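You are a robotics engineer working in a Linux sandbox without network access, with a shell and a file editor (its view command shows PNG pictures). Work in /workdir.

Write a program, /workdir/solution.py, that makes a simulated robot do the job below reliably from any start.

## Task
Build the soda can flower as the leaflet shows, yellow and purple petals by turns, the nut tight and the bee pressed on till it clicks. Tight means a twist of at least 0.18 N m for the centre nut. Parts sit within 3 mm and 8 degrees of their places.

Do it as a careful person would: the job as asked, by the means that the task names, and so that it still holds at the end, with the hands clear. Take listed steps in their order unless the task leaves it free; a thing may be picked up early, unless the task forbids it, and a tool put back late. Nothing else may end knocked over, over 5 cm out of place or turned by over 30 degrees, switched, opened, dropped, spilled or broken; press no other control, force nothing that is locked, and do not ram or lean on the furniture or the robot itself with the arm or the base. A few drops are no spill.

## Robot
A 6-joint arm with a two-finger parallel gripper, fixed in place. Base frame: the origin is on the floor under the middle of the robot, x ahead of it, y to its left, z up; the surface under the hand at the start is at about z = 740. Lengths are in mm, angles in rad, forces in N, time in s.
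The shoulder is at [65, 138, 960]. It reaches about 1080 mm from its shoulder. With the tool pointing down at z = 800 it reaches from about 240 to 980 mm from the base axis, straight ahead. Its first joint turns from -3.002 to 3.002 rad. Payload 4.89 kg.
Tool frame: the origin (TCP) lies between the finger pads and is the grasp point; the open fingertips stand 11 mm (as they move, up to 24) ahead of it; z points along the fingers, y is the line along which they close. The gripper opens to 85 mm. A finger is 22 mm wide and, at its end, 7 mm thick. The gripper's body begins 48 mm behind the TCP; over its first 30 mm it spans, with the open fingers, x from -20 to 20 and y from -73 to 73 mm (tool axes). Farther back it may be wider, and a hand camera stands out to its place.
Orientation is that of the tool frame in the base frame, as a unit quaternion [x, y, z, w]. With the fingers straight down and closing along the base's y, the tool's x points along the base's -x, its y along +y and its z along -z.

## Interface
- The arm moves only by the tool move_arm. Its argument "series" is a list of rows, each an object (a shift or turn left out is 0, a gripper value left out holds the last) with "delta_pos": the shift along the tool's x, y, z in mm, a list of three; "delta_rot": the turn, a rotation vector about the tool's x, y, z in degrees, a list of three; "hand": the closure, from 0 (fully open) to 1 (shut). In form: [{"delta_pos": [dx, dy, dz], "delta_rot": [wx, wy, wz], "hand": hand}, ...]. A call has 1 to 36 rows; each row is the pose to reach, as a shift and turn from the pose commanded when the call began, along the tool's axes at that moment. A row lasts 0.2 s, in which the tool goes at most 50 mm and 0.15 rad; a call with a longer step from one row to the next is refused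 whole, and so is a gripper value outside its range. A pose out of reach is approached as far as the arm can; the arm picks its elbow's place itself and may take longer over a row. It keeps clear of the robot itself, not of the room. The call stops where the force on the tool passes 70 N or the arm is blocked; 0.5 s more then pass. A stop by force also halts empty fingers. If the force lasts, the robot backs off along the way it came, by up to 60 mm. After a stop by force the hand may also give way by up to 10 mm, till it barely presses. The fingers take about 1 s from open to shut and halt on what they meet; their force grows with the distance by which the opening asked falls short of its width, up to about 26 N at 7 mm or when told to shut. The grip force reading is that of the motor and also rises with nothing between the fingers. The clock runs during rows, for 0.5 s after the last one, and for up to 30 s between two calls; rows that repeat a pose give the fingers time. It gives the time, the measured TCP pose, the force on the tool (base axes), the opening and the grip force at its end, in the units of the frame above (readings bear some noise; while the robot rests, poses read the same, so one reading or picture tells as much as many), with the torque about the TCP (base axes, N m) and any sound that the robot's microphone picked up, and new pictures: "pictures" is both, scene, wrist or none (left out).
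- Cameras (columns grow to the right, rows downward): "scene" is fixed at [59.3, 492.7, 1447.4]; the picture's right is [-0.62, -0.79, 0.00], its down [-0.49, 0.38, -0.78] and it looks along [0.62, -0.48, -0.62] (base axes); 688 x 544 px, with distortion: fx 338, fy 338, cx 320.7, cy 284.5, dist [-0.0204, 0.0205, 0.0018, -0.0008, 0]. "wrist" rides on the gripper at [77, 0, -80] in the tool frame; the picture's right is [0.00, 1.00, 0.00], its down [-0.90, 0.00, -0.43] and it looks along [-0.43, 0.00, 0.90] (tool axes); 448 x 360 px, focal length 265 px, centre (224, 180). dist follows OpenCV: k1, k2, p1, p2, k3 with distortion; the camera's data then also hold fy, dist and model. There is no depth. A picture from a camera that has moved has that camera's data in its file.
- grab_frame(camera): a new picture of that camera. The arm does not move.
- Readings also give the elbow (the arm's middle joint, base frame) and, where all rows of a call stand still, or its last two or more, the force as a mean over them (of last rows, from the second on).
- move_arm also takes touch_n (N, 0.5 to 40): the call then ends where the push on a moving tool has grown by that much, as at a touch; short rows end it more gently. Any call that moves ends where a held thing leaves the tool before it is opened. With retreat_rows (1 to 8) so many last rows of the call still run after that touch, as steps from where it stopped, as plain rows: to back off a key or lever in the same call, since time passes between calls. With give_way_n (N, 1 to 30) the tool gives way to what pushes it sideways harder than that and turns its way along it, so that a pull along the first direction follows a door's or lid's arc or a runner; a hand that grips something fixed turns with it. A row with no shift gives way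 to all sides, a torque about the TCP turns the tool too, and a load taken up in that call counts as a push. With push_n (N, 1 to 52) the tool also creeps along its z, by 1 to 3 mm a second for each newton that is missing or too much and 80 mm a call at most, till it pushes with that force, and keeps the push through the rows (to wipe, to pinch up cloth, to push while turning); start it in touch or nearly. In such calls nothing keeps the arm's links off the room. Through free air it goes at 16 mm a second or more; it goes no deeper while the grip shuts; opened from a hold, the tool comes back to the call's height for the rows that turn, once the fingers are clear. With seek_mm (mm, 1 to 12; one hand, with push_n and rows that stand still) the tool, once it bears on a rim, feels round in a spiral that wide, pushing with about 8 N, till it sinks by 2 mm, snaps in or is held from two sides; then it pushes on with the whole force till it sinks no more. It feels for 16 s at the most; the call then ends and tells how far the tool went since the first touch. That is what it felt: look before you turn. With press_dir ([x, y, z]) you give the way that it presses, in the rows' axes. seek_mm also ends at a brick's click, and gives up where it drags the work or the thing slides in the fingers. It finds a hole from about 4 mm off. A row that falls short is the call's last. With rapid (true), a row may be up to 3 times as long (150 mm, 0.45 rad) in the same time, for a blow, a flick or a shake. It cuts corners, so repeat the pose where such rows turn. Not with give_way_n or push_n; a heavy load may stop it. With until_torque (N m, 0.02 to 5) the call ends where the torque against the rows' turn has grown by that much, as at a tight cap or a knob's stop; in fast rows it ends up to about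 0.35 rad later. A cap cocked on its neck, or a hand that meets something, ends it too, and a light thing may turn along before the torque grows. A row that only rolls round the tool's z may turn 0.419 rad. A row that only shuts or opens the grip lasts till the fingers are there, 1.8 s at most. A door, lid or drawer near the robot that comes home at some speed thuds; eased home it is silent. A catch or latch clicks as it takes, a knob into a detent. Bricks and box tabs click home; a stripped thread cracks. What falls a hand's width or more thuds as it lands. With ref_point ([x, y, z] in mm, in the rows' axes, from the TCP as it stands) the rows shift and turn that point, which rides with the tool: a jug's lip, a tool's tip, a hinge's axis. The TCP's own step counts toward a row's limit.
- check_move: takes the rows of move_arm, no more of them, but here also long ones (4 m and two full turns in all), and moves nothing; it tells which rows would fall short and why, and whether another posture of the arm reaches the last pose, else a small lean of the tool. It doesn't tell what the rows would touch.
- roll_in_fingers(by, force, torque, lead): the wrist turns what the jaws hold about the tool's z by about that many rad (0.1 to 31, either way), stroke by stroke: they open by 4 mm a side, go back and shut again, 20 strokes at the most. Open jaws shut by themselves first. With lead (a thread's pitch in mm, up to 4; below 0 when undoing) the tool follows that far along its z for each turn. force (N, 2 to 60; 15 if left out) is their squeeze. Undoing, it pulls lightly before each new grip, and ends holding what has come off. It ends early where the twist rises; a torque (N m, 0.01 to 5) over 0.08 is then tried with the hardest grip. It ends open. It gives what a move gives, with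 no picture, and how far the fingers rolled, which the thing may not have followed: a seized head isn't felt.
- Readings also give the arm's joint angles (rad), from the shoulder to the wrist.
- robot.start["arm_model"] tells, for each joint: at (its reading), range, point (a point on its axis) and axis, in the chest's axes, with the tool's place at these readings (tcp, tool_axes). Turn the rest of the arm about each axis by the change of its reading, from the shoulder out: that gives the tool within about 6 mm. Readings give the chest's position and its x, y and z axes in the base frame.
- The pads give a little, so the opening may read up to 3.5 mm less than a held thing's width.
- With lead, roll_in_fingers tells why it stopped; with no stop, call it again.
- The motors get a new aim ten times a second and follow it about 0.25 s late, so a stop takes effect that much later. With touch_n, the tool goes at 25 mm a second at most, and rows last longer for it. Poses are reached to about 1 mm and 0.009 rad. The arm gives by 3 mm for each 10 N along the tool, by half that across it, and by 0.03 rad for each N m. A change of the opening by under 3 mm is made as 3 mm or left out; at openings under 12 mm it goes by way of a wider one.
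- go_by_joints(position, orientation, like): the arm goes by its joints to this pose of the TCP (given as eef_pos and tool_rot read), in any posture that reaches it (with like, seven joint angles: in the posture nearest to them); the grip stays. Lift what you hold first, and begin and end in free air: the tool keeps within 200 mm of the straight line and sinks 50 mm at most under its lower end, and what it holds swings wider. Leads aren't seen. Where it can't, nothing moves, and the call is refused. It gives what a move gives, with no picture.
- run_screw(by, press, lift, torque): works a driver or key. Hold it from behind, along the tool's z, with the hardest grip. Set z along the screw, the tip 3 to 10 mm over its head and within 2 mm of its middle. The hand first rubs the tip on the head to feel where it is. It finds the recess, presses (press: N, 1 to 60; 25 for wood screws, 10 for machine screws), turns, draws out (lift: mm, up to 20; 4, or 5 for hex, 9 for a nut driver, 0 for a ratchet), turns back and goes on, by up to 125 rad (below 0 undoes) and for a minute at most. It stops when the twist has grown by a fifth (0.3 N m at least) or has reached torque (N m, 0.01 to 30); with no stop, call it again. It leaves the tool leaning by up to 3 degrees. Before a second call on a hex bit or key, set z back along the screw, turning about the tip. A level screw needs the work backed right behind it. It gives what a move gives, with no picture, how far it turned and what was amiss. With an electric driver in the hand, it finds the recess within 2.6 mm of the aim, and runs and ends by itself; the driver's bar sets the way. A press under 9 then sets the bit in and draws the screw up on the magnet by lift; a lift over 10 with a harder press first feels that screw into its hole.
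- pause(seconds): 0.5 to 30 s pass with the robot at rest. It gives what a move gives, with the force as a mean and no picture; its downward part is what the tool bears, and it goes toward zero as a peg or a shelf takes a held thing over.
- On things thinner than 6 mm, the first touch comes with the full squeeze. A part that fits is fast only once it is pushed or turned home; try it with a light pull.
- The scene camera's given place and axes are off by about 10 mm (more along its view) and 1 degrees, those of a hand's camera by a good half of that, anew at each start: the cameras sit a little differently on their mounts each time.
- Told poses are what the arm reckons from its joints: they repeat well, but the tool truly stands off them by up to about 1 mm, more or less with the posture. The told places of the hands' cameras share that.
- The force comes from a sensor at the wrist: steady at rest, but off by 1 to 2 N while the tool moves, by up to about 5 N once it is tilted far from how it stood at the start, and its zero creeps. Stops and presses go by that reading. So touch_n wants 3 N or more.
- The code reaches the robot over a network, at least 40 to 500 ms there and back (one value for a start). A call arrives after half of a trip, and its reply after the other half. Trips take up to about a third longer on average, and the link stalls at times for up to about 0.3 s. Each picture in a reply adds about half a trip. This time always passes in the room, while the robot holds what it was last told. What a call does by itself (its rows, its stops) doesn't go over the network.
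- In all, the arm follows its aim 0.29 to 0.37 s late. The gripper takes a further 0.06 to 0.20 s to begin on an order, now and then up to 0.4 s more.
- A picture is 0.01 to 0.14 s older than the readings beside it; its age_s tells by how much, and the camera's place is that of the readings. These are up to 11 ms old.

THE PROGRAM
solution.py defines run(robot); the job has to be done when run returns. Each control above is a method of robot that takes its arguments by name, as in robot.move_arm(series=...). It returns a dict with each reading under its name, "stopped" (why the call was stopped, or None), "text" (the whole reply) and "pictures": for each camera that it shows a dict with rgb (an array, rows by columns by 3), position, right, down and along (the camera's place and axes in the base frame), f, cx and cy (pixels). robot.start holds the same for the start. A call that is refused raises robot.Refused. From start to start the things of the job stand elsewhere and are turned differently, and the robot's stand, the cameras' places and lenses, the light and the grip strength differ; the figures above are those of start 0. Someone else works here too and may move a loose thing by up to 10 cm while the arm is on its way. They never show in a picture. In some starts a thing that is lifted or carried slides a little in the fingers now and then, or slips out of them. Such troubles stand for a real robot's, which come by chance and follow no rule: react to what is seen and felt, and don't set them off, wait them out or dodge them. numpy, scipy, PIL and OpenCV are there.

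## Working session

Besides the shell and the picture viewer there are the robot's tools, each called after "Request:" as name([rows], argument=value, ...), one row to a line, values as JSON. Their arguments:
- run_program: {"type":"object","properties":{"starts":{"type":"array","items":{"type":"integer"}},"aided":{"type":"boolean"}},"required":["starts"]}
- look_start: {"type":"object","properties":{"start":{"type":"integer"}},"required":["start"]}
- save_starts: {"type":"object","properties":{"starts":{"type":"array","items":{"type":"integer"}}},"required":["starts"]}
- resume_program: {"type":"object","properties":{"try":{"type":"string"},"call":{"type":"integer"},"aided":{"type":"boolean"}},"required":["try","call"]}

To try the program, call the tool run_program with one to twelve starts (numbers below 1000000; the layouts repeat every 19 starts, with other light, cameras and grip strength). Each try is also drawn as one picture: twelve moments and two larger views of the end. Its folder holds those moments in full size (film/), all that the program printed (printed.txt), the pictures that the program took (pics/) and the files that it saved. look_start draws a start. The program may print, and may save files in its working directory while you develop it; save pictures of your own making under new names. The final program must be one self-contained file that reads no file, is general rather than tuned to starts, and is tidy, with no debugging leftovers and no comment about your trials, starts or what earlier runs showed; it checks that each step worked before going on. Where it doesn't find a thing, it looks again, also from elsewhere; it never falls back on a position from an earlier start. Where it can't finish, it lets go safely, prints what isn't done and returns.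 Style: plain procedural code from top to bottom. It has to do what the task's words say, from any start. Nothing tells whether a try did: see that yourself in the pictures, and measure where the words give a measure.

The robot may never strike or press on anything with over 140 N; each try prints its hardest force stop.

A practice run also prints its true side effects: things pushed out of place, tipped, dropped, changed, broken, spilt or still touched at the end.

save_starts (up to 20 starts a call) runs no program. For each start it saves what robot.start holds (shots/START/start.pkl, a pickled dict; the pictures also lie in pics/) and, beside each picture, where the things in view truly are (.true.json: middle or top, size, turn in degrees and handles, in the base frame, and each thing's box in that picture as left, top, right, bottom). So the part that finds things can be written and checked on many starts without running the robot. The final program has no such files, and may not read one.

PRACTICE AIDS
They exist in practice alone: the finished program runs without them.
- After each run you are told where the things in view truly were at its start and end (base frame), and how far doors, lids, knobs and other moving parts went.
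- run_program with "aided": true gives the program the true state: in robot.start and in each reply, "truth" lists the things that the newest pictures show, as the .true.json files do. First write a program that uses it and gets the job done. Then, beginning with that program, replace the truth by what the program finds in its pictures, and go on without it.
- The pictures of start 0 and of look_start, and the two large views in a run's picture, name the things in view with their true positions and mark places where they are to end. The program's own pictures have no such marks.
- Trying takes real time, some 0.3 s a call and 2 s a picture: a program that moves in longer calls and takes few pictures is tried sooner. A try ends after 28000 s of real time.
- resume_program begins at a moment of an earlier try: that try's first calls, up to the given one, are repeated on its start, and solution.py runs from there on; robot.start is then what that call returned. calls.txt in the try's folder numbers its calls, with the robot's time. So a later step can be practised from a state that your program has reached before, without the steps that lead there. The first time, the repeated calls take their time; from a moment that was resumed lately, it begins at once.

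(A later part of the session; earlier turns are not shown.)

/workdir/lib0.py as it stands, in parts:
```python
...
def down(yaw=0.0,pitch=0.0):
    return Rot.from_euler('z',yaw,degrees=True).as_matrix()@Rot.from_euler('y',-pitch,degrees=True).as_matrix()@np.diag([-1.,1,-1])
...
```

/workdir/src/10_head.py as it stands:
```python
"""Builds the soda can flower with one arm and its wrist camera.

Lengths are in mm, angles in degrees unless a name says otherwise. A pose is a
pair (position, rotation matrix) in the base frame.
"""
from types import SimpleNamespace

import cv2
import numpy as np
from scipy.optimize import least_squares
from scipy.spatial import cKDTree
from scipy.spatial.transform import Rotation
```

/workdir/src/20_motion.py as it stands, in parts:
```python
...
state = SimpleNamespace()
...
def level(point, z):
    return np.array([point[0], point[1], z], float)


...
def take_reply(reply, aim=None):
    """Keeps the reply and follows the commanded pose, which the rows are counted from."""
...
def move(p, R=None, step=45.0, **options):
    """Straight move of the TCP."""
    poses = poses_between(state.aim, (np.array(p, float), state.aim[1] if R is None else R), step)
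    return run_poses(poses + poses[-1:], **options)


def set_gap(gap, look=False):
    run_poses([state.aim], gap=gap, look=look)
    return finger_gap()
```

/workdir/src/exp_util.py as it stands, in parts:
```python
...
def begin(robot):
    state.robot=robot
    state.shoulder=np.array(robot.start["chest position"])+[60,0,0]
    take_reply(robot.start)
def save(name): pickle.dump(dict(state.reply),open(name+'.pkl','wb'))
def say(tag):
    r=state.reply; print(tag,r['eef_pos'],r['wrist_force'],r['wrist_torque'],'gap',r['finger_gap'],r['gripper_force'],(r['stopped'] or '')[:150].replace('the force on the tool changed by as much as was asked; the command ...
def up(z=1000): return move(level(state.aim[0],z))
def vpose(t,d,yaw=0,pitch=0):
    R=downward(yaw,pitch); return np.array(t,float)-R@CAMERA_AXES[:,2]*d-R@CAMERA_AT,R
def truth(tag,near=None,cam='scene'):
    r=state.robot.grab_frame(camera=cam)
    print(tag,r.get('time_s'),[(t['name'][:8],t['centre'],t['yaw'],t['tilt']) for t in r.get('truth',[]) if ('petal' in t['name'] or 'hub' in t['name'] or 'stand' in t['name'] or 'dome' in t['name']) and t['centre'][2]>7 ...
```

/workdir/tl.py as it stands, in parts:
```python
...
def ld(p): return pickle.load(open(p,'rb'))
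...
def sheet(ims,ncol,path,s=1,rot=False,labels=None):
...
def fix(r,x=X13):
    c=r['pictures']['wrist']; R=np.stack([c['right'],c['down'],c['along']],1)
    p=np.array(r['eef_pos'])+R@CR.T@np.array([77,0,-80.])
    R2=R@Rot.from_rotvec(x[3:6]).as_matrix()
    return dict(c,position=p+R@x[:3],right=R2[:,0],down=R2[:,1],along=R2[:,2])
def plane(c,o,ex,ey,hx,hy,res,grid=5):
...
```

Request:
resume_program(try="009_start13", call=124, aided=true)

```text
start 13: the program ran to its end; ended at 287 s after 19 calls; force stops 0; side effects: none; picture: runs/011_start13/film.png
truly, at the start (base frame, mm): stem stand middle [593.0, -90.0, 837.0], turned -91.0 degrees; bamboo spacer middle [519.0, -244.0, 748.0], turned 126.0 degrees; collar with leaves middle [791.0, -408.0, 747.0], turned 34.0 degrees; bamboo spacer middle [735.0, -298.0, 748.0], turned -164.0 degrees; collar with leaves middle [725.0, -112.0, 747.0], turned 73.0 degrees; bamboo spacer middle [626.0, -188.0, 748.0], turned 58.0 degrees; five-pointed calyx middle [351.0, -252.0, 748.0], turned -98.0 degrees; slotted hub middle [609.0, -270.0, 753.0], turned -90.0 degrees; can bottom dome middle [570.0, -398.0, 748.0], turned -125.0 degrees; yellow petal middle [452.0, 268.0, 743.0], turned -115.0 degrees; yellow petal middle [564.0, 264.0, 761.0], turned 5.0 degrees; yellow petal middle [567.0, 222.0, 761.0], turned 5.0 degrees; yellow petal middle [571.0, 181.0, 761.0], turned 5.0 degrees; yellow petal middle [360.0, 7.0, 743.0], turned -14.0 degrees; purple petal middle [829.0, 294.0, 743.0], turned -4.0 degrees; purple petal middle [714.0, 195.0, 761.0], turned -13.0 degrees
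truly, at the end (base frame, mm): stem stand middle [593.0, -90.0, 837.0], turned -91.0 degrees; bamboo spacer middle [593.0, -90.0, 800.0], turned 101.0 degrees; collar with leaves middle [593.0, -90.0, 814.0], turned 1.0 degrees; bamboo spacer middle [593.0, -90.0, 828.0], turned -179.0 degrees; collar with leaves middle [593.0, -90.0, 842.0], turned 1.0 degrees; slotted hub middle [592.0, -90.0, 892.0], turned -93.0 degrees; can bottom dome middle [570.0, -398.0, 748.0], turned -125.0 degrees; yellow petal middle [774.0, -188.0, 754.0], turned 76.0 degrees; yellow petal middle [564.0, 264.0, 761.0], turned 5.0 degrees; yellow petal middle [666.0, -71.0, 894.0], turned 15.0 degrees; yellow petal middle [571.0, 181.0, 761.0], turned 5.0 degrees; yellow petal middle [597.0, -14.0, 894.0], turned 87.0 degrees; purple petal middle [829.0, 294.0, 743.0], turned -4.0 degrees; purple petal middle [714.0, 195.0, 761.0], turned -13.0 degrees; purple petal middle [705.0, 154.0, 761.0], turned -13.0 degrees; purple petal middle [695.0, 113.0, 761.0], turned -13.0 degrees
56.0, 8), ('yellow p', [665.0, -70.0, 897.0], 16.0, 4), ('yellow p', [595.0, -14.0, 898.0], 88.0, 3)]
u [618.4, -125.4, 919.6] [0.1, 0.8, 0.2] [-0.11, 0.02, 0.0] gap 19.5 0.0  ['heard: thud']
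2 None [('stem sta', [593.0, -90.0, 837.0], -91.0, 0), ('slotted ', [592.0, -90.0, 892.0], -93.0, 0), ('yellow p', [666.0, -71.0, 894.0], 15.0, 5), ('yellow p', [597.0, -14.0, 894.0], 87.0, 5)]
u [618.5, -125.2, 921.5] [0.0, 1.0, -0.1] [-0.13, -0.01, -0.01] gap 19.5 0.0  []
4 None [('stem sta', [593.0, -90.0, 837.0], -91.0, 0), ('slotted ', [592.0, -90.0, 892.0], -93.0, 0), ('yellow p', [666.0, -71.0, 894.0], 15.0, 5), ('yellow p', [597.0, -14.0, 894.0], 87.0, 5)]
u [618.5, -125.4, 923.7] [-0.1, 0.8, 0.4] [-0.12, -0.02, -0.01] gap 19.5 0.1  []
6 None [('stem sta', [593.0, -90.0, 837.0], -91.0, 0), ('slotted ', [592.0, -90.0, 892.0], -93.0, 0), ('yellow p', [666.0, -71.0, 894.0], 15.0, 5), ('yellow p', [597.0, -14.0, 894.0], 87.0, 5)]
u [618.2, -125.4, 926.6] [-0.1, 0.4, -0.1] [-0.07, -0.01, -0.02] gap 19.5 0.1  []
9 None [('stem sta', [593.0, -90.0, 837.0], -91.0, 0), ('slotted ', [592.0, -90.0, 892.0], -93.0, 0), ('yellow p', [666.0, -71.0, 894.0], 15.0, 5), ('yellow p', [597.0, -14.0, 894.0], 87.0, 5)]
u [618.2, -125.6, 928.9] [0.2, 0.7, 0.2] [-0.1, 0.03, 0.0] gap 19.5 0.1  []
12 None [('stem sta', [593.0, -90.0, 837.0], -91.0, 0), ('slotted ', [592.0, -90.0, 892.0], -93.0, 0), ('yellow p', [666.0, -71.0, 894.0], 15.0, 5), ('yellow p', [597.0, -14.0, 894.0], 87.0, 5)]
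u [618.4, -125.4, 933.1] [0.2, 0.9, 0.3] [-0.13, 0.04, 0.0] gap 19.5 0.1  []
16 None [('stem sta', [593.0, -90.0, 837.0], -91.0, 0), ('slotted ', [592.0, -90.0, 892.0], -93.0, 0), ('yellow p', [666.0, -71.0, 894.0], 15.0, 5), ('yellow p', [597.0, -14.0, 894.0], 87.0, 5)]
u [618.3, -125.3, 939.6] [0.1, 0.3, 0.3] [-0.04, 0.01, 0.01] gap 19.5 0.1  []
22 None [('stem sta', [593.0, -90.0, 837.0], -91.0, 0), ('slotted ', [592.0, -90.0, 892.0], -93.0, 0), ('yellow p', [666.0, -71.0, 894.0], 15.0, 5), ('yellow p', [597.0, -14.0, 894.0], 87.0, 5)]
u [618.7, -125.7, 947.2] [-0.6, 0.5, -0.7] [-0.07, -0.09, -0.01] gap 19.5 0.1  []
30 None [('stem sta', [593.0, -90.0, 837.0], -91.0, 0), ('slotted ', [592.0, -90.0, 892.0], -93.0, 0), ('yellow p', [666.0, -71.0, 894.0], 15.0, 5), ('yellow p', [597.0, -14.0, 894.0], 87.0, 5)]
up None [('stem sta', [593.0, -90.0, 837.0], -91.0, 0), ('slotted ', [592.0, -90.0, 892.0], -93.0, 0), ('yellow p', [666.0, -71.0, 894.0], 15.0, 5), ('yellow p', [597.0, -14.0, 894.0], 87.0, 5)]
```

```bash
cd /workdir
cat src/10_head.py src/20_motion.py src/exp_util.py > solution.py; cat >> solution.py <<'E'
def run(robot):
    begin(robot); down=downward
    S=np.array((592.4,-90.2))
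    up(1000)
    R=down(0)
    move((570.5,-397.5,1000),R,gap=68); move((570.5,-397.5,790),R); move((570.5,-397.5,740+21+6),R,touch_n=5); say('dome down')
    set_gap(48); say('dome grip')
    up(1000); move((*S,1000),R); move((*S,934+27+4),R)
    move((*S,893.5+27+2),R,touch_n=4); say('dome on')
    set_gap(59); up(1000)
    move(*vpose((S[0],S[1],910),160,0,55),look=True); save('dome3'); truth('dome')
    move((520,0,1020),down(0))
    N=(516.35,36.3)
    move((*N,1000),down(-60),gap=42); move((*N,800)); move((*N,740+23.5+3),touch_n=5); say('nut down')
    set_gap(0); say('nut grip')
    up(1000); move((*S,1000),R); move((*S,934+26.5+4),R)
    move((*S,920),R,look=True,touch_n=4); save('nut2'); say('nut on')
    for i in range(3):
        take_reply(robot.roll_in_fingers(by=12.0,force=20,torque=0.22,lead=1.25)); say('roll'); print(state.reply['joint angles'])
        truth('t')
    up(1000)
    move(*vpose((S[0],S[1],910),160,0,55),look=True); save('nut3')
    move((520,0,1020),down(0))
E
```

```text
(no output)
```

Request:
resume_program(try="007_start13", call=91, aided=true)

```text
start 13: the program ran to its end; ended at 398 s after 31 calls; force stops 0; side effects: none; picture: runs/012_start13/film.png
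truly, at the start (base frame, mm): stem stand middle [593.0, -90.0, 837.0], turned -91.0 degrees; bamboo spacer middle [519.0, -244.0, 748.0], turned 126.0 degrees; collar with leaves middle [791.0, -408.0, 747.0], turned 34.0 degrees; bamboo spacer middle [735.0, -298.0, 748.0], turned -164.0 degrees; collar with leaves middle [725.0, -112.0, 747.0], turned 73.0 degrees; bamboo spacer middle [626.0, -188.0, 748.0], turned 58.0 degrees; five-pointed calyx middle [351.0, -252.0, 748.0], turned -98.0 degrees; slotted hub middle [609.0, -270.0, 753.0], turned -90.0 degrees; can bottom dome middle [570.0, -398.0, 748.0], turned -125.0 degrees; yellow petal middle [452.0, 268.0, 743.0], turned -115.0 degrees; yellow petal middle [564.0, 264.0, 761.0], turned 5.0 degrees; yellow petal middle [567.0, 222.0, 761.0], turned 5.0 degrees; yellow petal middle [571.0, 181.0, 761.0], turned 5.0 degrees; yellow petal middle [360.0, 7.0, 743.0], turned -14.0 degrees; purple petal middle [829.0, 294.0, 743.0], turned -4.0 degrees; purple petal middle [714.0, 195.0, 761.0], turned -13.0 degrees
truly, at the end (base frame, mm): stem stand middle [593.0, -90.0, 837.0], turned -91.0 degrees; bamboo spacer middle [593.0, -90.0, 800.0], turned 101.0 degrees; collar with leaves middle [593.0, -90.0, 815.0], turned 1.0 degrees; bamboo spacer middle [593.0, -90.0, 828.0], turned -179.0 degrees; collar with leaves middle [593.0, -90.0, 843.0], turned 1.0 degrees; slotted hub middle [593.0, -90.0, 893.0], turned -91.0 degrees; can bottom dome middle [593.0, -90.0, 902.0], turned -126.0 degrees; yellow petal middle [452.0, 268.0, 743.0], turned -115.0 degrees; yellow petal middle [564.0, 264.0, 761.0], turned 5.0 degrees; yellow petal middle [567.0, 222.0, 761.0], turned 5.0 degrees; yellow petal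 middle [571.0, 181.0, 761.0], turned 5.0 degrees; yellow petal middle [360.0, 7.0, 743.0], turned -14.0 degrees; purple petal middle [829.0, 294.0, 743.0], turned -4.0 degrees; purple petal middle [714.0, 195.0, 761.0], turned -13.0 degrees; purple petal middle [705.0, 154.0, 761.0], turned -13.0 degrees; purple petal middle [695.0, 113.0, 761.0], turned -13.0 degrees
dome down [570.8, -397.1, 766.8] [-0.2, 0.4, 0.5] [-0.05, -0.01, 0.02] gap 68.1 0.1  []
dome grip [570.8, -397.1, 767.2] [-0.2, 0.1, 0.9] [-0.05, -0.03, 0.01] gap 52.0 18.1  ['mean force: [-0.14, 0.16, 0.57]']
dome on [592.4, -89.9, 922.4] [0.0, 0.2, 0.5] [-0.03, 0.01, 0.02] gap 52.0 18.2  []
dome None [('stem sta', [593.0, -90.0, 837.0], -91.0, 0), ('slotted ', [593.0, -90.0, 892.0], -91.0, 0), ('can bott', [593.0, -90.0, 901.0], -126.0, 0)]
nut down [516.5, 35.9, 766.8] [-0.5, -0.1, 0.1] [0.01, -0.06, 0.02] gap 42.4 0.0  []
nut grip [516.5, 35.9, 766.9] [0.1, 0.4, 0.4] [-0.04, 0.02, 0.02] gap 27.6 39.0  ['mean force: [-0.2, 0.08, 0.12]']
nut on [593.4, -90.0, 941.9] [-0.5, -0.1, 0.8] [0.0, -0.09, -0.01] gap 27.3 39.0 stopped in row 1: TOUCH []
roll [592.6, -90.4, 940.6] [-0.5, 0.9, 0.8] [-0.12, -0.07, -0.01] gap 40.8 0.0  ['mean force: [-0.44, 0.8, 0.71]', 'fingers rolled: 12.008', 'strokes: 5']
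[-0.422, 0.195, 0.0, 1.892, 2.086, 1.562, 2.147]
t None [('stem sta', [593.0, -90.0, 837.0], -91.0, 0), ('slotted ', [593.0, -90.0, 892.0], -91.0, 0), ('can bott', [593.0, -90.0, 901.0], -126.0, 0)]
roll [592.3, -90.1, 938.3] [-0.5, 0.3, 0.0] [-0.04, -0.06, 0.01] gap 38.7 0.1  ['mean force: [-0.58, 0.3, 0.04]', 'fingers rolled: 12.008', 'strokes: 5']
[-0.426, 0.192, 0.0, 1.909, 2.112, 1.557, 1.576]
t None [('stem sta', [593.0, -90.0, 837.0], -91.0, 0), ('slotted ', [593.0, -90.0, 892.0], -91.0, 0), ('can bott', [593.0, -90.0, 901.0], -126.0, 0)]
roll [592.3, -90.1, 935.8] [-0.3, 0.2, -0.4] [-0.03, -0.02, 0.02] gap 38.7 0.1  ['mean force: [-0.25, -0.03, -0.23]', 'fingers rolled: 12.008', 'strokes: 5']
[-0.426, 0.195, 0.0, 1.911, 2.117, 1.557, 1.019]
t None [('stem sta', [593.0, -90.0, 837.0], -91.0, 0), ('slotted ', [593.0, -90.0, 893.0], -91.0, 0), ('can bott', [593.0, -90.0, 902.0], -126.0, 0)]
```

```bash
cd /workdir; D=$(ls -d runs/* | tail -1); echo $D; tail -1 $D/calls.txt; head -7 $D/printed.txt; python3 - <<E
from tl import *
D='$D/'
g=lambda n: fix(ld(D+n+'.pkl'))
sheet([plane(g(n),(592.4,-90.2,900),(0,-1,0),(0,0,1),(-40,40),(-15,40),.1) for n in ('dome3','nut3')],2,'v/b.png',1)
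E
```

```text
runs/012_start13
122 398.1 s move_arm
dome down [570.8, -397.1, 766.8] [-0.2, 0.4, 0.5] [-0.05, -0.01, 0.02] gap 68.1 0.1  []
dome grip [570.8, -397.1, 767.2] [-0.2, 0.1, 0.9] [-0.05, -0.03, 0.01] gap 52.0 18.1  ['mean force: [-0.14, 0.16, 0.57]']
dome on [592.4, -89.9, 922.4] [0.0, 0.2, 0.5] [-0.03, 0.01, 0.02] gap 52.0 18.2  []
dome None [('stem sta', [593.0, -90.0, 837.0], -91.0, 0), ('slotted ', [593.0, -90.0, 892.0], -91.0, 0), ('can bott', [593.0, -90.0, 901.0], -126.0, 0)]
nut down [516.5, 35.9, 766.8] [-0.5, -0.1, 0.1] [0.01, -0.06, 0.02] gap 42.4 0.0  []
nut grip [516.5, 35.9, 766.9] [0.1, 0.4, 0.4] [-0.04, 0.02, 0.02] gap 27.6 39.0  ['mean force: [-0.2, 0.08, 0.12]']
nut on [593.4, -90.0, 941.9] [-0.5, -0.1, 0.8] [0.0, -0.09, -0.01] gap 27.3 39.0 stopped in row 1: TOUCH []
```

View /workdir/v/b.png

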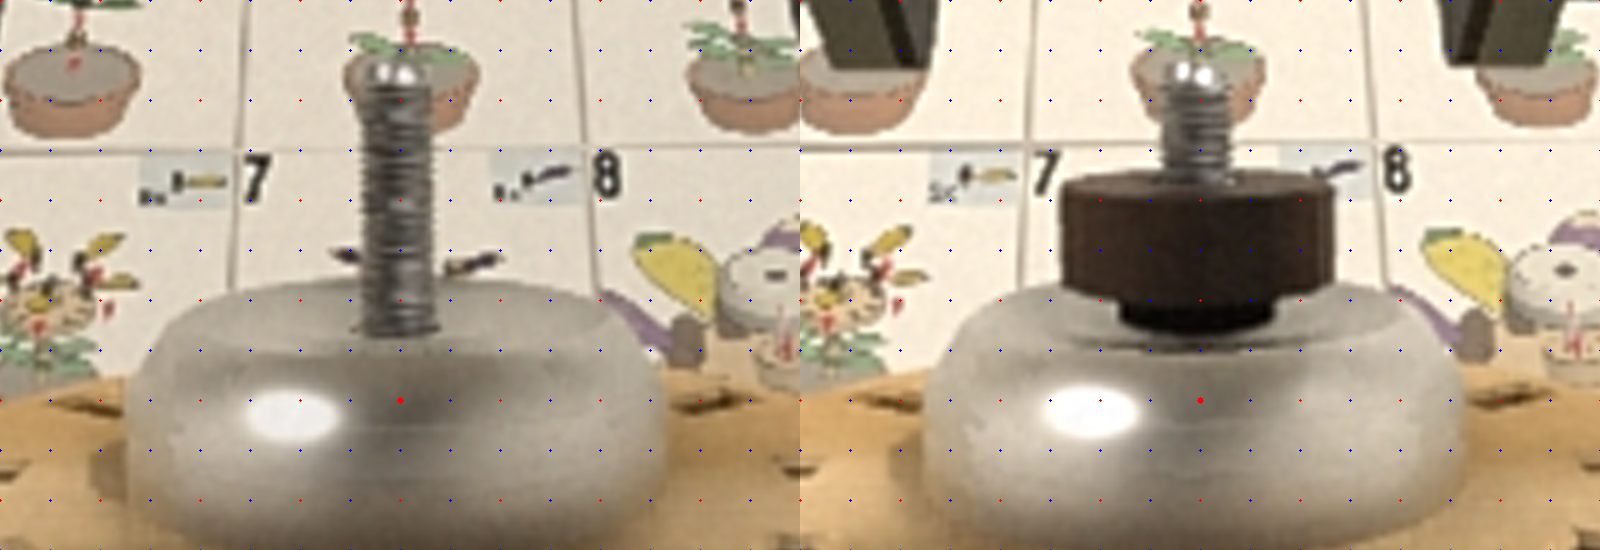

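```bash
cd /workdir; tail -12 runs/012_start13/calls.txt; cat src/10_head.py src/20_motion.py src/exp_util.py > solution.py; cat >> solution.py <<'E'
def run(robot):
    begin(robot); down=downward
    S=np.array((592.4,-90.2))
    for i in range(2):
        take_reply(robot.roll_in_fingers(by=8.0,force=20,torque=0.22,lead=1.25)); say('roll'); print(state.reply['time_s'],state.reply['joint angles'])
        truth('t')
    up(1000)
    move(*vpose((S[0],S[1],910),160,0,55),look=True); save('nut3')
    move((520,0,1020),down(0))
    B=np.array([386.6,-93.5,740]); yaw=-16
    move(level(B,1000),down(yaw),gap=70)
    for k,(y,p) in enumerate([(yaw,50),(yaw-90,50)]):
        move(*vpose(B+[0,0,15],200,y,p-25)); move(*vpose(B+[0,0,25],150,y,p-12),look=True); save(f'bee{k}'); up(900)
    move(level(B,850),down(yaw),gap=70)
    move(level(B,740+24+5),down(yaw),touch_n=4,look=True); save('bee2'); say('beedown')
    for g in (56,50,46,42,36,28,20,12):
        set_gap(g,g in (42,28,12)); say(f'g{g}'); save(f'beeg{g}')
        if state.reply['gripper_force']>5: break
E
```

```text
111 238.5 s move_arm
112 239.8 s move_arm
113 241.8 s move_arm
114 284.5 s roll_in_fingers
115 284.8 s grab_frame
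116 336.2 s roll_in_fingers
117 336.5 s grab_frame
118 388.7 s roll_in_fingers
119 389.0 s grab_frame
120 390.6 s move_arm
121 395.2 s move_arm
122 398.1 s move_arm
```

Request:
resume_program(try="012_start13", call=118, aided=true)

```text
start 13: the program ran to its end; ended at 463 s after 20 calls; force stops 0; side effects: flower bee is still touched; picture: runs/013_start13/film.png
truly, at the start (base frame, mm): stem stand middle [593.0, -90.0, 837.0], turned -91.0 degrees; bamboo spacer middle [519.0, -244.0, 748.0], turned 126.0 degrees; collar with leaves middle [791.0, -408.0, 747.0], turned 34.0 degrees; bamboo spacer middle [735.0, -298.0, 748.0], turned -164.0 degrees; collar with leaves middle [725.0, -112.0, 747.0], turned 73.0 degrees; bamboo spacer middle [626.0, -188.0, 748.0], turned 58.0 degrees; five-pointed calyx middle [351.0, -252.0, 748.0], turned -98.0 degrees; slotted hub middle [609.0, -270.0, 753.0], turned -90.0 degrees; can bottom dome middle [570.0, -398.0, 748.0], turned -125.0 degrees; yellow petal middle [452.0, 268.0, 743.0], turned -115.0 degrees; yellow petal middle [564.0, 264.0, 761.0], turned 5.0 degrees; yellow petal middle [567.0, 222.0, 761.0], turned 5.0 degrees; yellow petal middle [571.0, 181.0, 761.0], turned 5.0 degrees; yellow petal middle [360.0, 7.0, 743.0], turned -14.0 degrees; purple petal middle [829.0, 294.0, 743.0], turned -4.0 degrees; purple petal middle [714.0, 195.0, 761.0], turned -13.0 degrees
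truly, at the end (base frame, mm): stem stand middle [593.0, -90.0, 837.0], turned -92.0 degrees; bamboo spacer middle [593.0, -90.0, 800.0], turned 100.0 degrees; collar with leaves middle [593.0, -90.0, 815.0], turned 1.0 degrees; bamboo spacer middle [593.0, -90.0, 828.0], turned -179.0 degrees; collar with leaves middle [593.0, -90.0, 843.0], turned 0.0 degrees; slotted hub middle [593.0, -90.0, 893.0], turned -92.0 degrees; can bottom dome middle [592.0, -90.0, 902.0], turned -127.0 degrees; yellow petal middle [452.0, 268.0, 743.0], turned -115.0 degrees; yellow petal middle [564.0, 264.0, 761.0], turned 5.0 degrees; yellow petal middle [567.0, 222.0, 761.0], turned 5.0 degrees; yellow petal middle [571.0, 181.0, 761.0], turned 5.0 degrees; yellow petal middle [360.0, 7.0, 743.0], turned -14.0 degrees; purple petal middle [829.0, 294.0, 743.0], turned -4.0 degrees; purple petal middle [714.0, 195.0, 761.0], turned -13.0 degrees; purple petal middle [705.0, 154.0, 761.0], turned -13.0 degrees; purple petal middle [695.0, 113.0, 761.0], turned -13.0 degrees
roll [592.3, -90.2, 935.6] [-0.5, 0.2, -0.2] [-0.03, -0.07, 0.02] gap 38.7 0.2 the twist at the wrist rose to the torque asked for ['mean force: [-0.24, 0.67, -0.31]', 'fingers rolled: 1.972', 'strokes: 4', 'stopped: the twist at the wrist rose to the torque asked for']
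413.8 [-0.426, 0.194, 0.0, 1.913, 2.121, 1.555, -0.024]
t None [('stem sta', [593.0, -90.0, 837.0], -92.0, 0), ('slotted ', [593.0, -90.0, 893.0], -92.0, 0), ('can bott', [592.0, -90.0, 902.0], -127.0, 0)]
roll [592.4, -90.1, 935.7] [-0.4, 0.6, 0.5] [-0.1, -0.05, 0.01] gap 38.7 0.0 the twist at the wrist rose to the torque asked for ['mean force: [-0.1, 0.43, 0.38]', 'fingers rolled: 0.017', 'strokes: 2', 'stopped: the twist at the wrist rose to the torque asked for']
426.7 [-0.422, 0.194, 0.0, 1.913, 2.122, 1.56, 0.005]
t None [('stem sta', [593.0, -90.0, 837.0], -92.0, 0), ('slotted ', [593.0, -90.0, 893.0], -92.0, 0), ('can bott', [592.0, -90.0, 902.0], -127.0, 0)]
beedown [386.6, -93.9, 769.2] [-0.5, 0.0, 0.7] [0.0, -0.07, 0.02] gap 69.9 0.1  []
g56 [386.5, -93.8, 769.2] [-0.3, 0.2, 0.6] [-0.03, -0.04, 0.03] gap 55.9 0.2  ['mean force: [-0.32, 0.25, 0.44]']
g50 [386.5, -93.8, 769.2] [-0.5, 0.3, 0.4] [-0.05, -0.08, 0.03] gap 49.9 0.0  ['mean force: [-0.3, 0.27, 0.48]']
g46 [386.6, -93.8, 769.4] [-0.2, 0.1, 0.7] [-0.01, -0.03, 0.03] gap 55.9 0.2  ['mean force: [-0.34, 0.34, 0.67]']
g42 [386.5, -93.8, 769.6] [-0.4, 0.4, 0.7] [-0.06, -0.06, 0.03] gap 47.6 23.3  ['mean force: [-0.37, 0.22, 0.81]']
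```

```bash
cd /workdir; D=$(ls -d runs/* | tail -1); echo $D; tail -1 $D/calls.txt; head -6 $D/printed.txt; python3 - <<E
from tl import *
import os
D='$D/'
g=lambda n: fix(ld(D+n+'.pkl'))
a=np.radians(-16);ex=np.array([np.cos(a),np.sin(a),0]);ey=np.array([-ex[1],ex[0],0])
I=[plane(g('bee0'),(386.6,-93.5,740),-ey,(0,0,1),(-27,27),(-8,37),.125),plane(g('bee1'),(386.6,-93.5,740),ex,(0,0,1),(-27,27),(-8,37),.125)]
for n in ('bee2','beeg42','beeg28','beeg12'):
    if os.path.exists(D+n+'.pkl') and ld(D+n+'.pkl').get('pictures'): I.append(cv2.resize(g(n)['rgb'][170:350,116:332],(432,360)))
sheet(I,4,'v/b.png',1)
E
```

```text
runs/013_start13
138 462.8 s move_arm
roll [592.3, -90.2, 935.6] [-0.5, 0.2, -0.2] [-0.03, -0.07, 0.02] gap 38.7 0.2 the twist at the wrist rose to the torque asked for ['mean force: [-0.24, 0.67, -0.31]', 'fingers rolled: 1.972', 'strokes: 4', 'stopped: the twist at the wrist rose to the torque asked for']
413.8 [-0.426, 0.194, 0.0, 1.913, 2.121, 1.555, -0.024]
t None [('stem sta', [593.0, -90.0, 837.0], -92.0, 0), ('slotted ', [593.0, -90.0, 893.0], -92.0, 0), ('can bott', [592.0, -90.0, 902.0], -127.0, 0)]
roll [592.4, -90.1, 935.7] [-0.4, 0.6, 0.5] [-0.1, -0.05, 0.01] gap 38.7 0.0 the twist at the wrist rose to the torque asked for ['mean force: [-0.1, 0.43, 0.38]', 'fingers rolled: 0.017', 'strokes: 2', 'stopped: the twist at the wrist rose to the torque asked for']
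426.7 [-0.422, 0.194, 0.0, 1.913, 2.122, 1.56, 0.005]
t None [('stem sta', [593.0, -90.0, 837.0], -92.0, 0), ('slotted ', [593.0, -90.0, 893.0], -92.0, 0), ('can bott', [592.0, -90.0, 902.0], -127.0, 0)]
```

View /workdir/v/b.png

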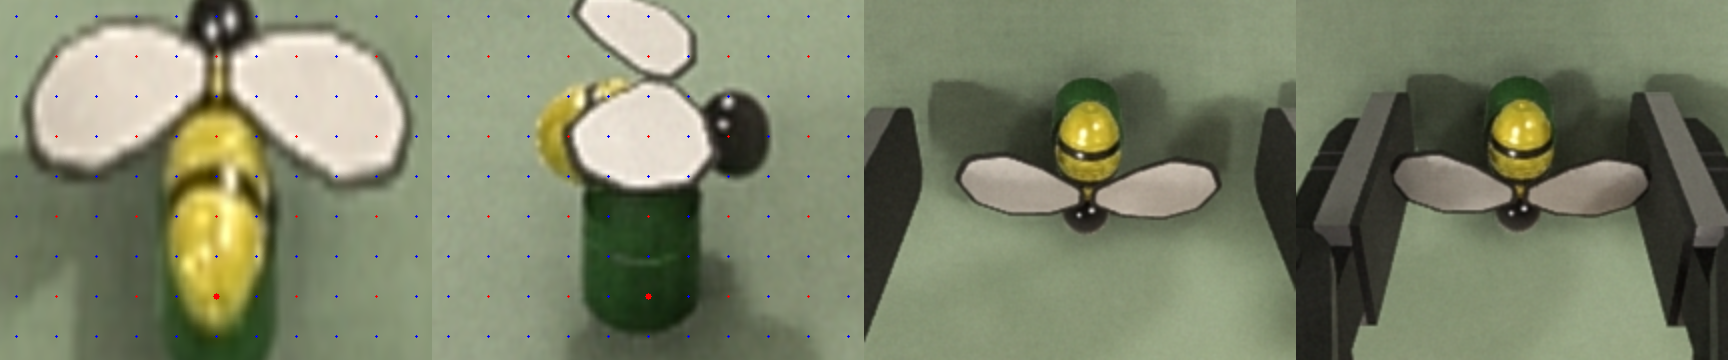

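```bash
cd /workdir
cat src/10_head.py src/20_motion.py src/exp_util.py > solution.py; cat >> solution.py <<'E'
def run(robot):
    begin(robot); down=downward
    S=np.array((592.4,-90.2))
    set_gap(0); say('grip')
    move(level(state.aim[0],800),step=10,look=True); save('b0'); say('lift')
    up(1010); move((*S,1010),down(0)); move((*S,934+29.5+5),look=True); save('b1')
    move((*S,940),touch_n=4,look=True); say('touch'); save('b2')
    for i in range(6):
        move(state.aim[0]-[0,0,2],look=i==5); say('push')
        if 'click' in state.reply['text'] or state.reply['wrist_force'][2]>30: break
    set_gap(60,True); save('b3'); say('open')
    up(1010)
    move(*vpose((S[0],S[1],930),160,0,55),look=True); save('b4')
    move((520,0,1020),down(0))
E
```

```text
(no output)
```

Request:
resume_program(try="013_start13", call=138, aided=true)

```text
start 13: the program ran to its end; ended at 491 s after 16 calls; force stops 0; side effects: none; picture: runs/014_start13/film.png
truly, at the start (base frame, mm): stem stand middle [593.0, -90.0, 837.0], turned -91.0 degrees; bamboo spacer middle [519.0, -244.0, 748.0], turned 126.0 degrees; collar with leaves middle [791.0, -408.0, 747.0], turned 34.0 degrees; bamboo spacer middle [735.0, -298.0, 748.0], turned -164.0 degrees; collar with leaves middle [725.0, -112.0, 747.0], turned 73.0 degrees; bamboo spacer middle [626.0, -188.0, 748.0], turned 58.0 degrees; five-pointed calyx middle [351.0, -252.0, 748.0], turned -98.0 degrees; slotted hub middle [609.0, -270.0, 753.0], turned -90.0 degrees; can bottom dome middle [570.0, -398.0, 748.0], turned -125.0 degrees; yellow petal middle [452.0, 268.0, 743.0], turned -115.0 degrees; yellow petal middle [564.0, 264.0, 761.0], turned 5.0 degrees; yellow petal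 middle [567.0, 222.0, 761.0], turned 5.0 degrees; yellow petal middle [571.0, 181.0, 761.0], turned 5.0 degrees; yellow petal middle [360.0, 7.0, 743.0], turned -14.0 degrees; purple petal middle [829.0, 294.0, 743.0], turned -4.0 degrees; purple petal middle [714.0, 195.0, 761.0], turned -13.0 degrees
truly, at the end (base frame, mm): stem stand middle [593.0, -90.0, 837.0], turned -92.0 degrees; bamboo spacer middle [593.0, -90.0, 800.0], turned 100.0 degrees; collar with leaves middle [593.0, -90.0, 815.0], turned 1.0 degrees; bamboo spacer middle [593.0, -90.0, 828.0], turned -179.0 degrees; collar with leaves middle [593.0, -90.0, 843.0], turned 0.0 degrees; slotted hub middle [593.0, -90.0, 893.0], turned -92.0 degrees; can bottom dome middle [592.0, -90.0, 902.0], turned -127.0 degrees; yellow petal middle [452.0, 268.0, 743.0], turned -115.0 degrees; yellow petal middle [564.0, 264.0, 761.0], turned 5.0 degrees; yellow petal middle [567.0, 222.0, 761.0], turned 5.0 degrees; yellow petal middle [571.0, 181.0, 761.0], turned 5.0 degrees; yellow petal middle [360.0, 7.0, 743.0], turned -14.0 degrees; purple petal middle [829.0, 294.0, 743.0], turned -4.0 degrees; purple petal middle [714.0, 195.0, 761.0], turned -13.0 degrees; purple petal middle [705.0, 154.0, 761.0], turned -13.0 degrees; purple petal middle [695.0, 113.0, 761.0], turned -13.0 degrees
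grip [386.6, -93.4, 769.4] [-1.0, 0.8, 3.7] [-0.06, -0.07, 0.03] gap 47.6 37.7  ['mean force: [-0.74, 0.56, 3.38]']
lift [386.4, -93.4, 799.0] [-0.3, 0.6, -0.5] [-0.09, -0.05, 0.0] gap 47.6 37.9  []
touch [593.0, -90.5, 962.1] [0.3, 0.2, 0.0] [-0.03, 0.05, 0.01] gap 47.6 37.7 stopped in row 1: TOUCH []
push [592.4, -90.1, 959.8] [1.3, 1.4, 0.5] [-0.08, 0.12, 0.03] gap 47.6 37.9  []
push [592.6, -90.2, 957.9] [0.1, 0.8, 0.6] [-0.09, 0.0, 0.03] gap 47.6 37.8  []
push [592.6, -90.3, 955.7] [0.2, 1.2, -0.1] [-0.12, -0.04, 0.04] gap 47.6 37.7  []
push [592.7, -90.3, 955.5] [0.4, 0.9, 2.3] [-0.09, 0.04, 0.03] gap 47.6 38.0  []
push [592.8, -90.4, 955.4] [-0.6, 1.0, 7.1] [-0.08, -0.02, 0.03] gap 47.6 37.8  []
push [592.9, -90.0, 954.4] [1.1, 3.5, 10.1] [0.08, 0.0, 0.04] gap 47.6 38.7  ['heard: snap']
open [592.9, -90.0, 954.4] [-0.3, 0.4, 0.1] [-0.06, -0.04, 0.04] gap 60.1 0.1  ['mean force: [-0.02, 0.59, 0.47]']
```

```bash
cd /workdir; D=$(ls -d runs/* | tail -1); echo $D; tail -1 $D/calls.txt; python3 - <<E
from tl import *
import os
D='$D/'
g=lambda n: fix(ld(D+n+'.pkl'))
I=[]
for n in ('b1','b2','b3'):
    I.append(cv2.resize(g(n)['rgb'][150:330,116:332],(432,360)))
I.append(plane(g('b4'),(592.4,-90.2,930),(0,-1,0),(0,0,1),(-36,36),(-30,30),1/6))
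sheet(I,4,'v/b.png',1)
E
```

```text
runs/014_start13
154 490.4 s move_arm
```

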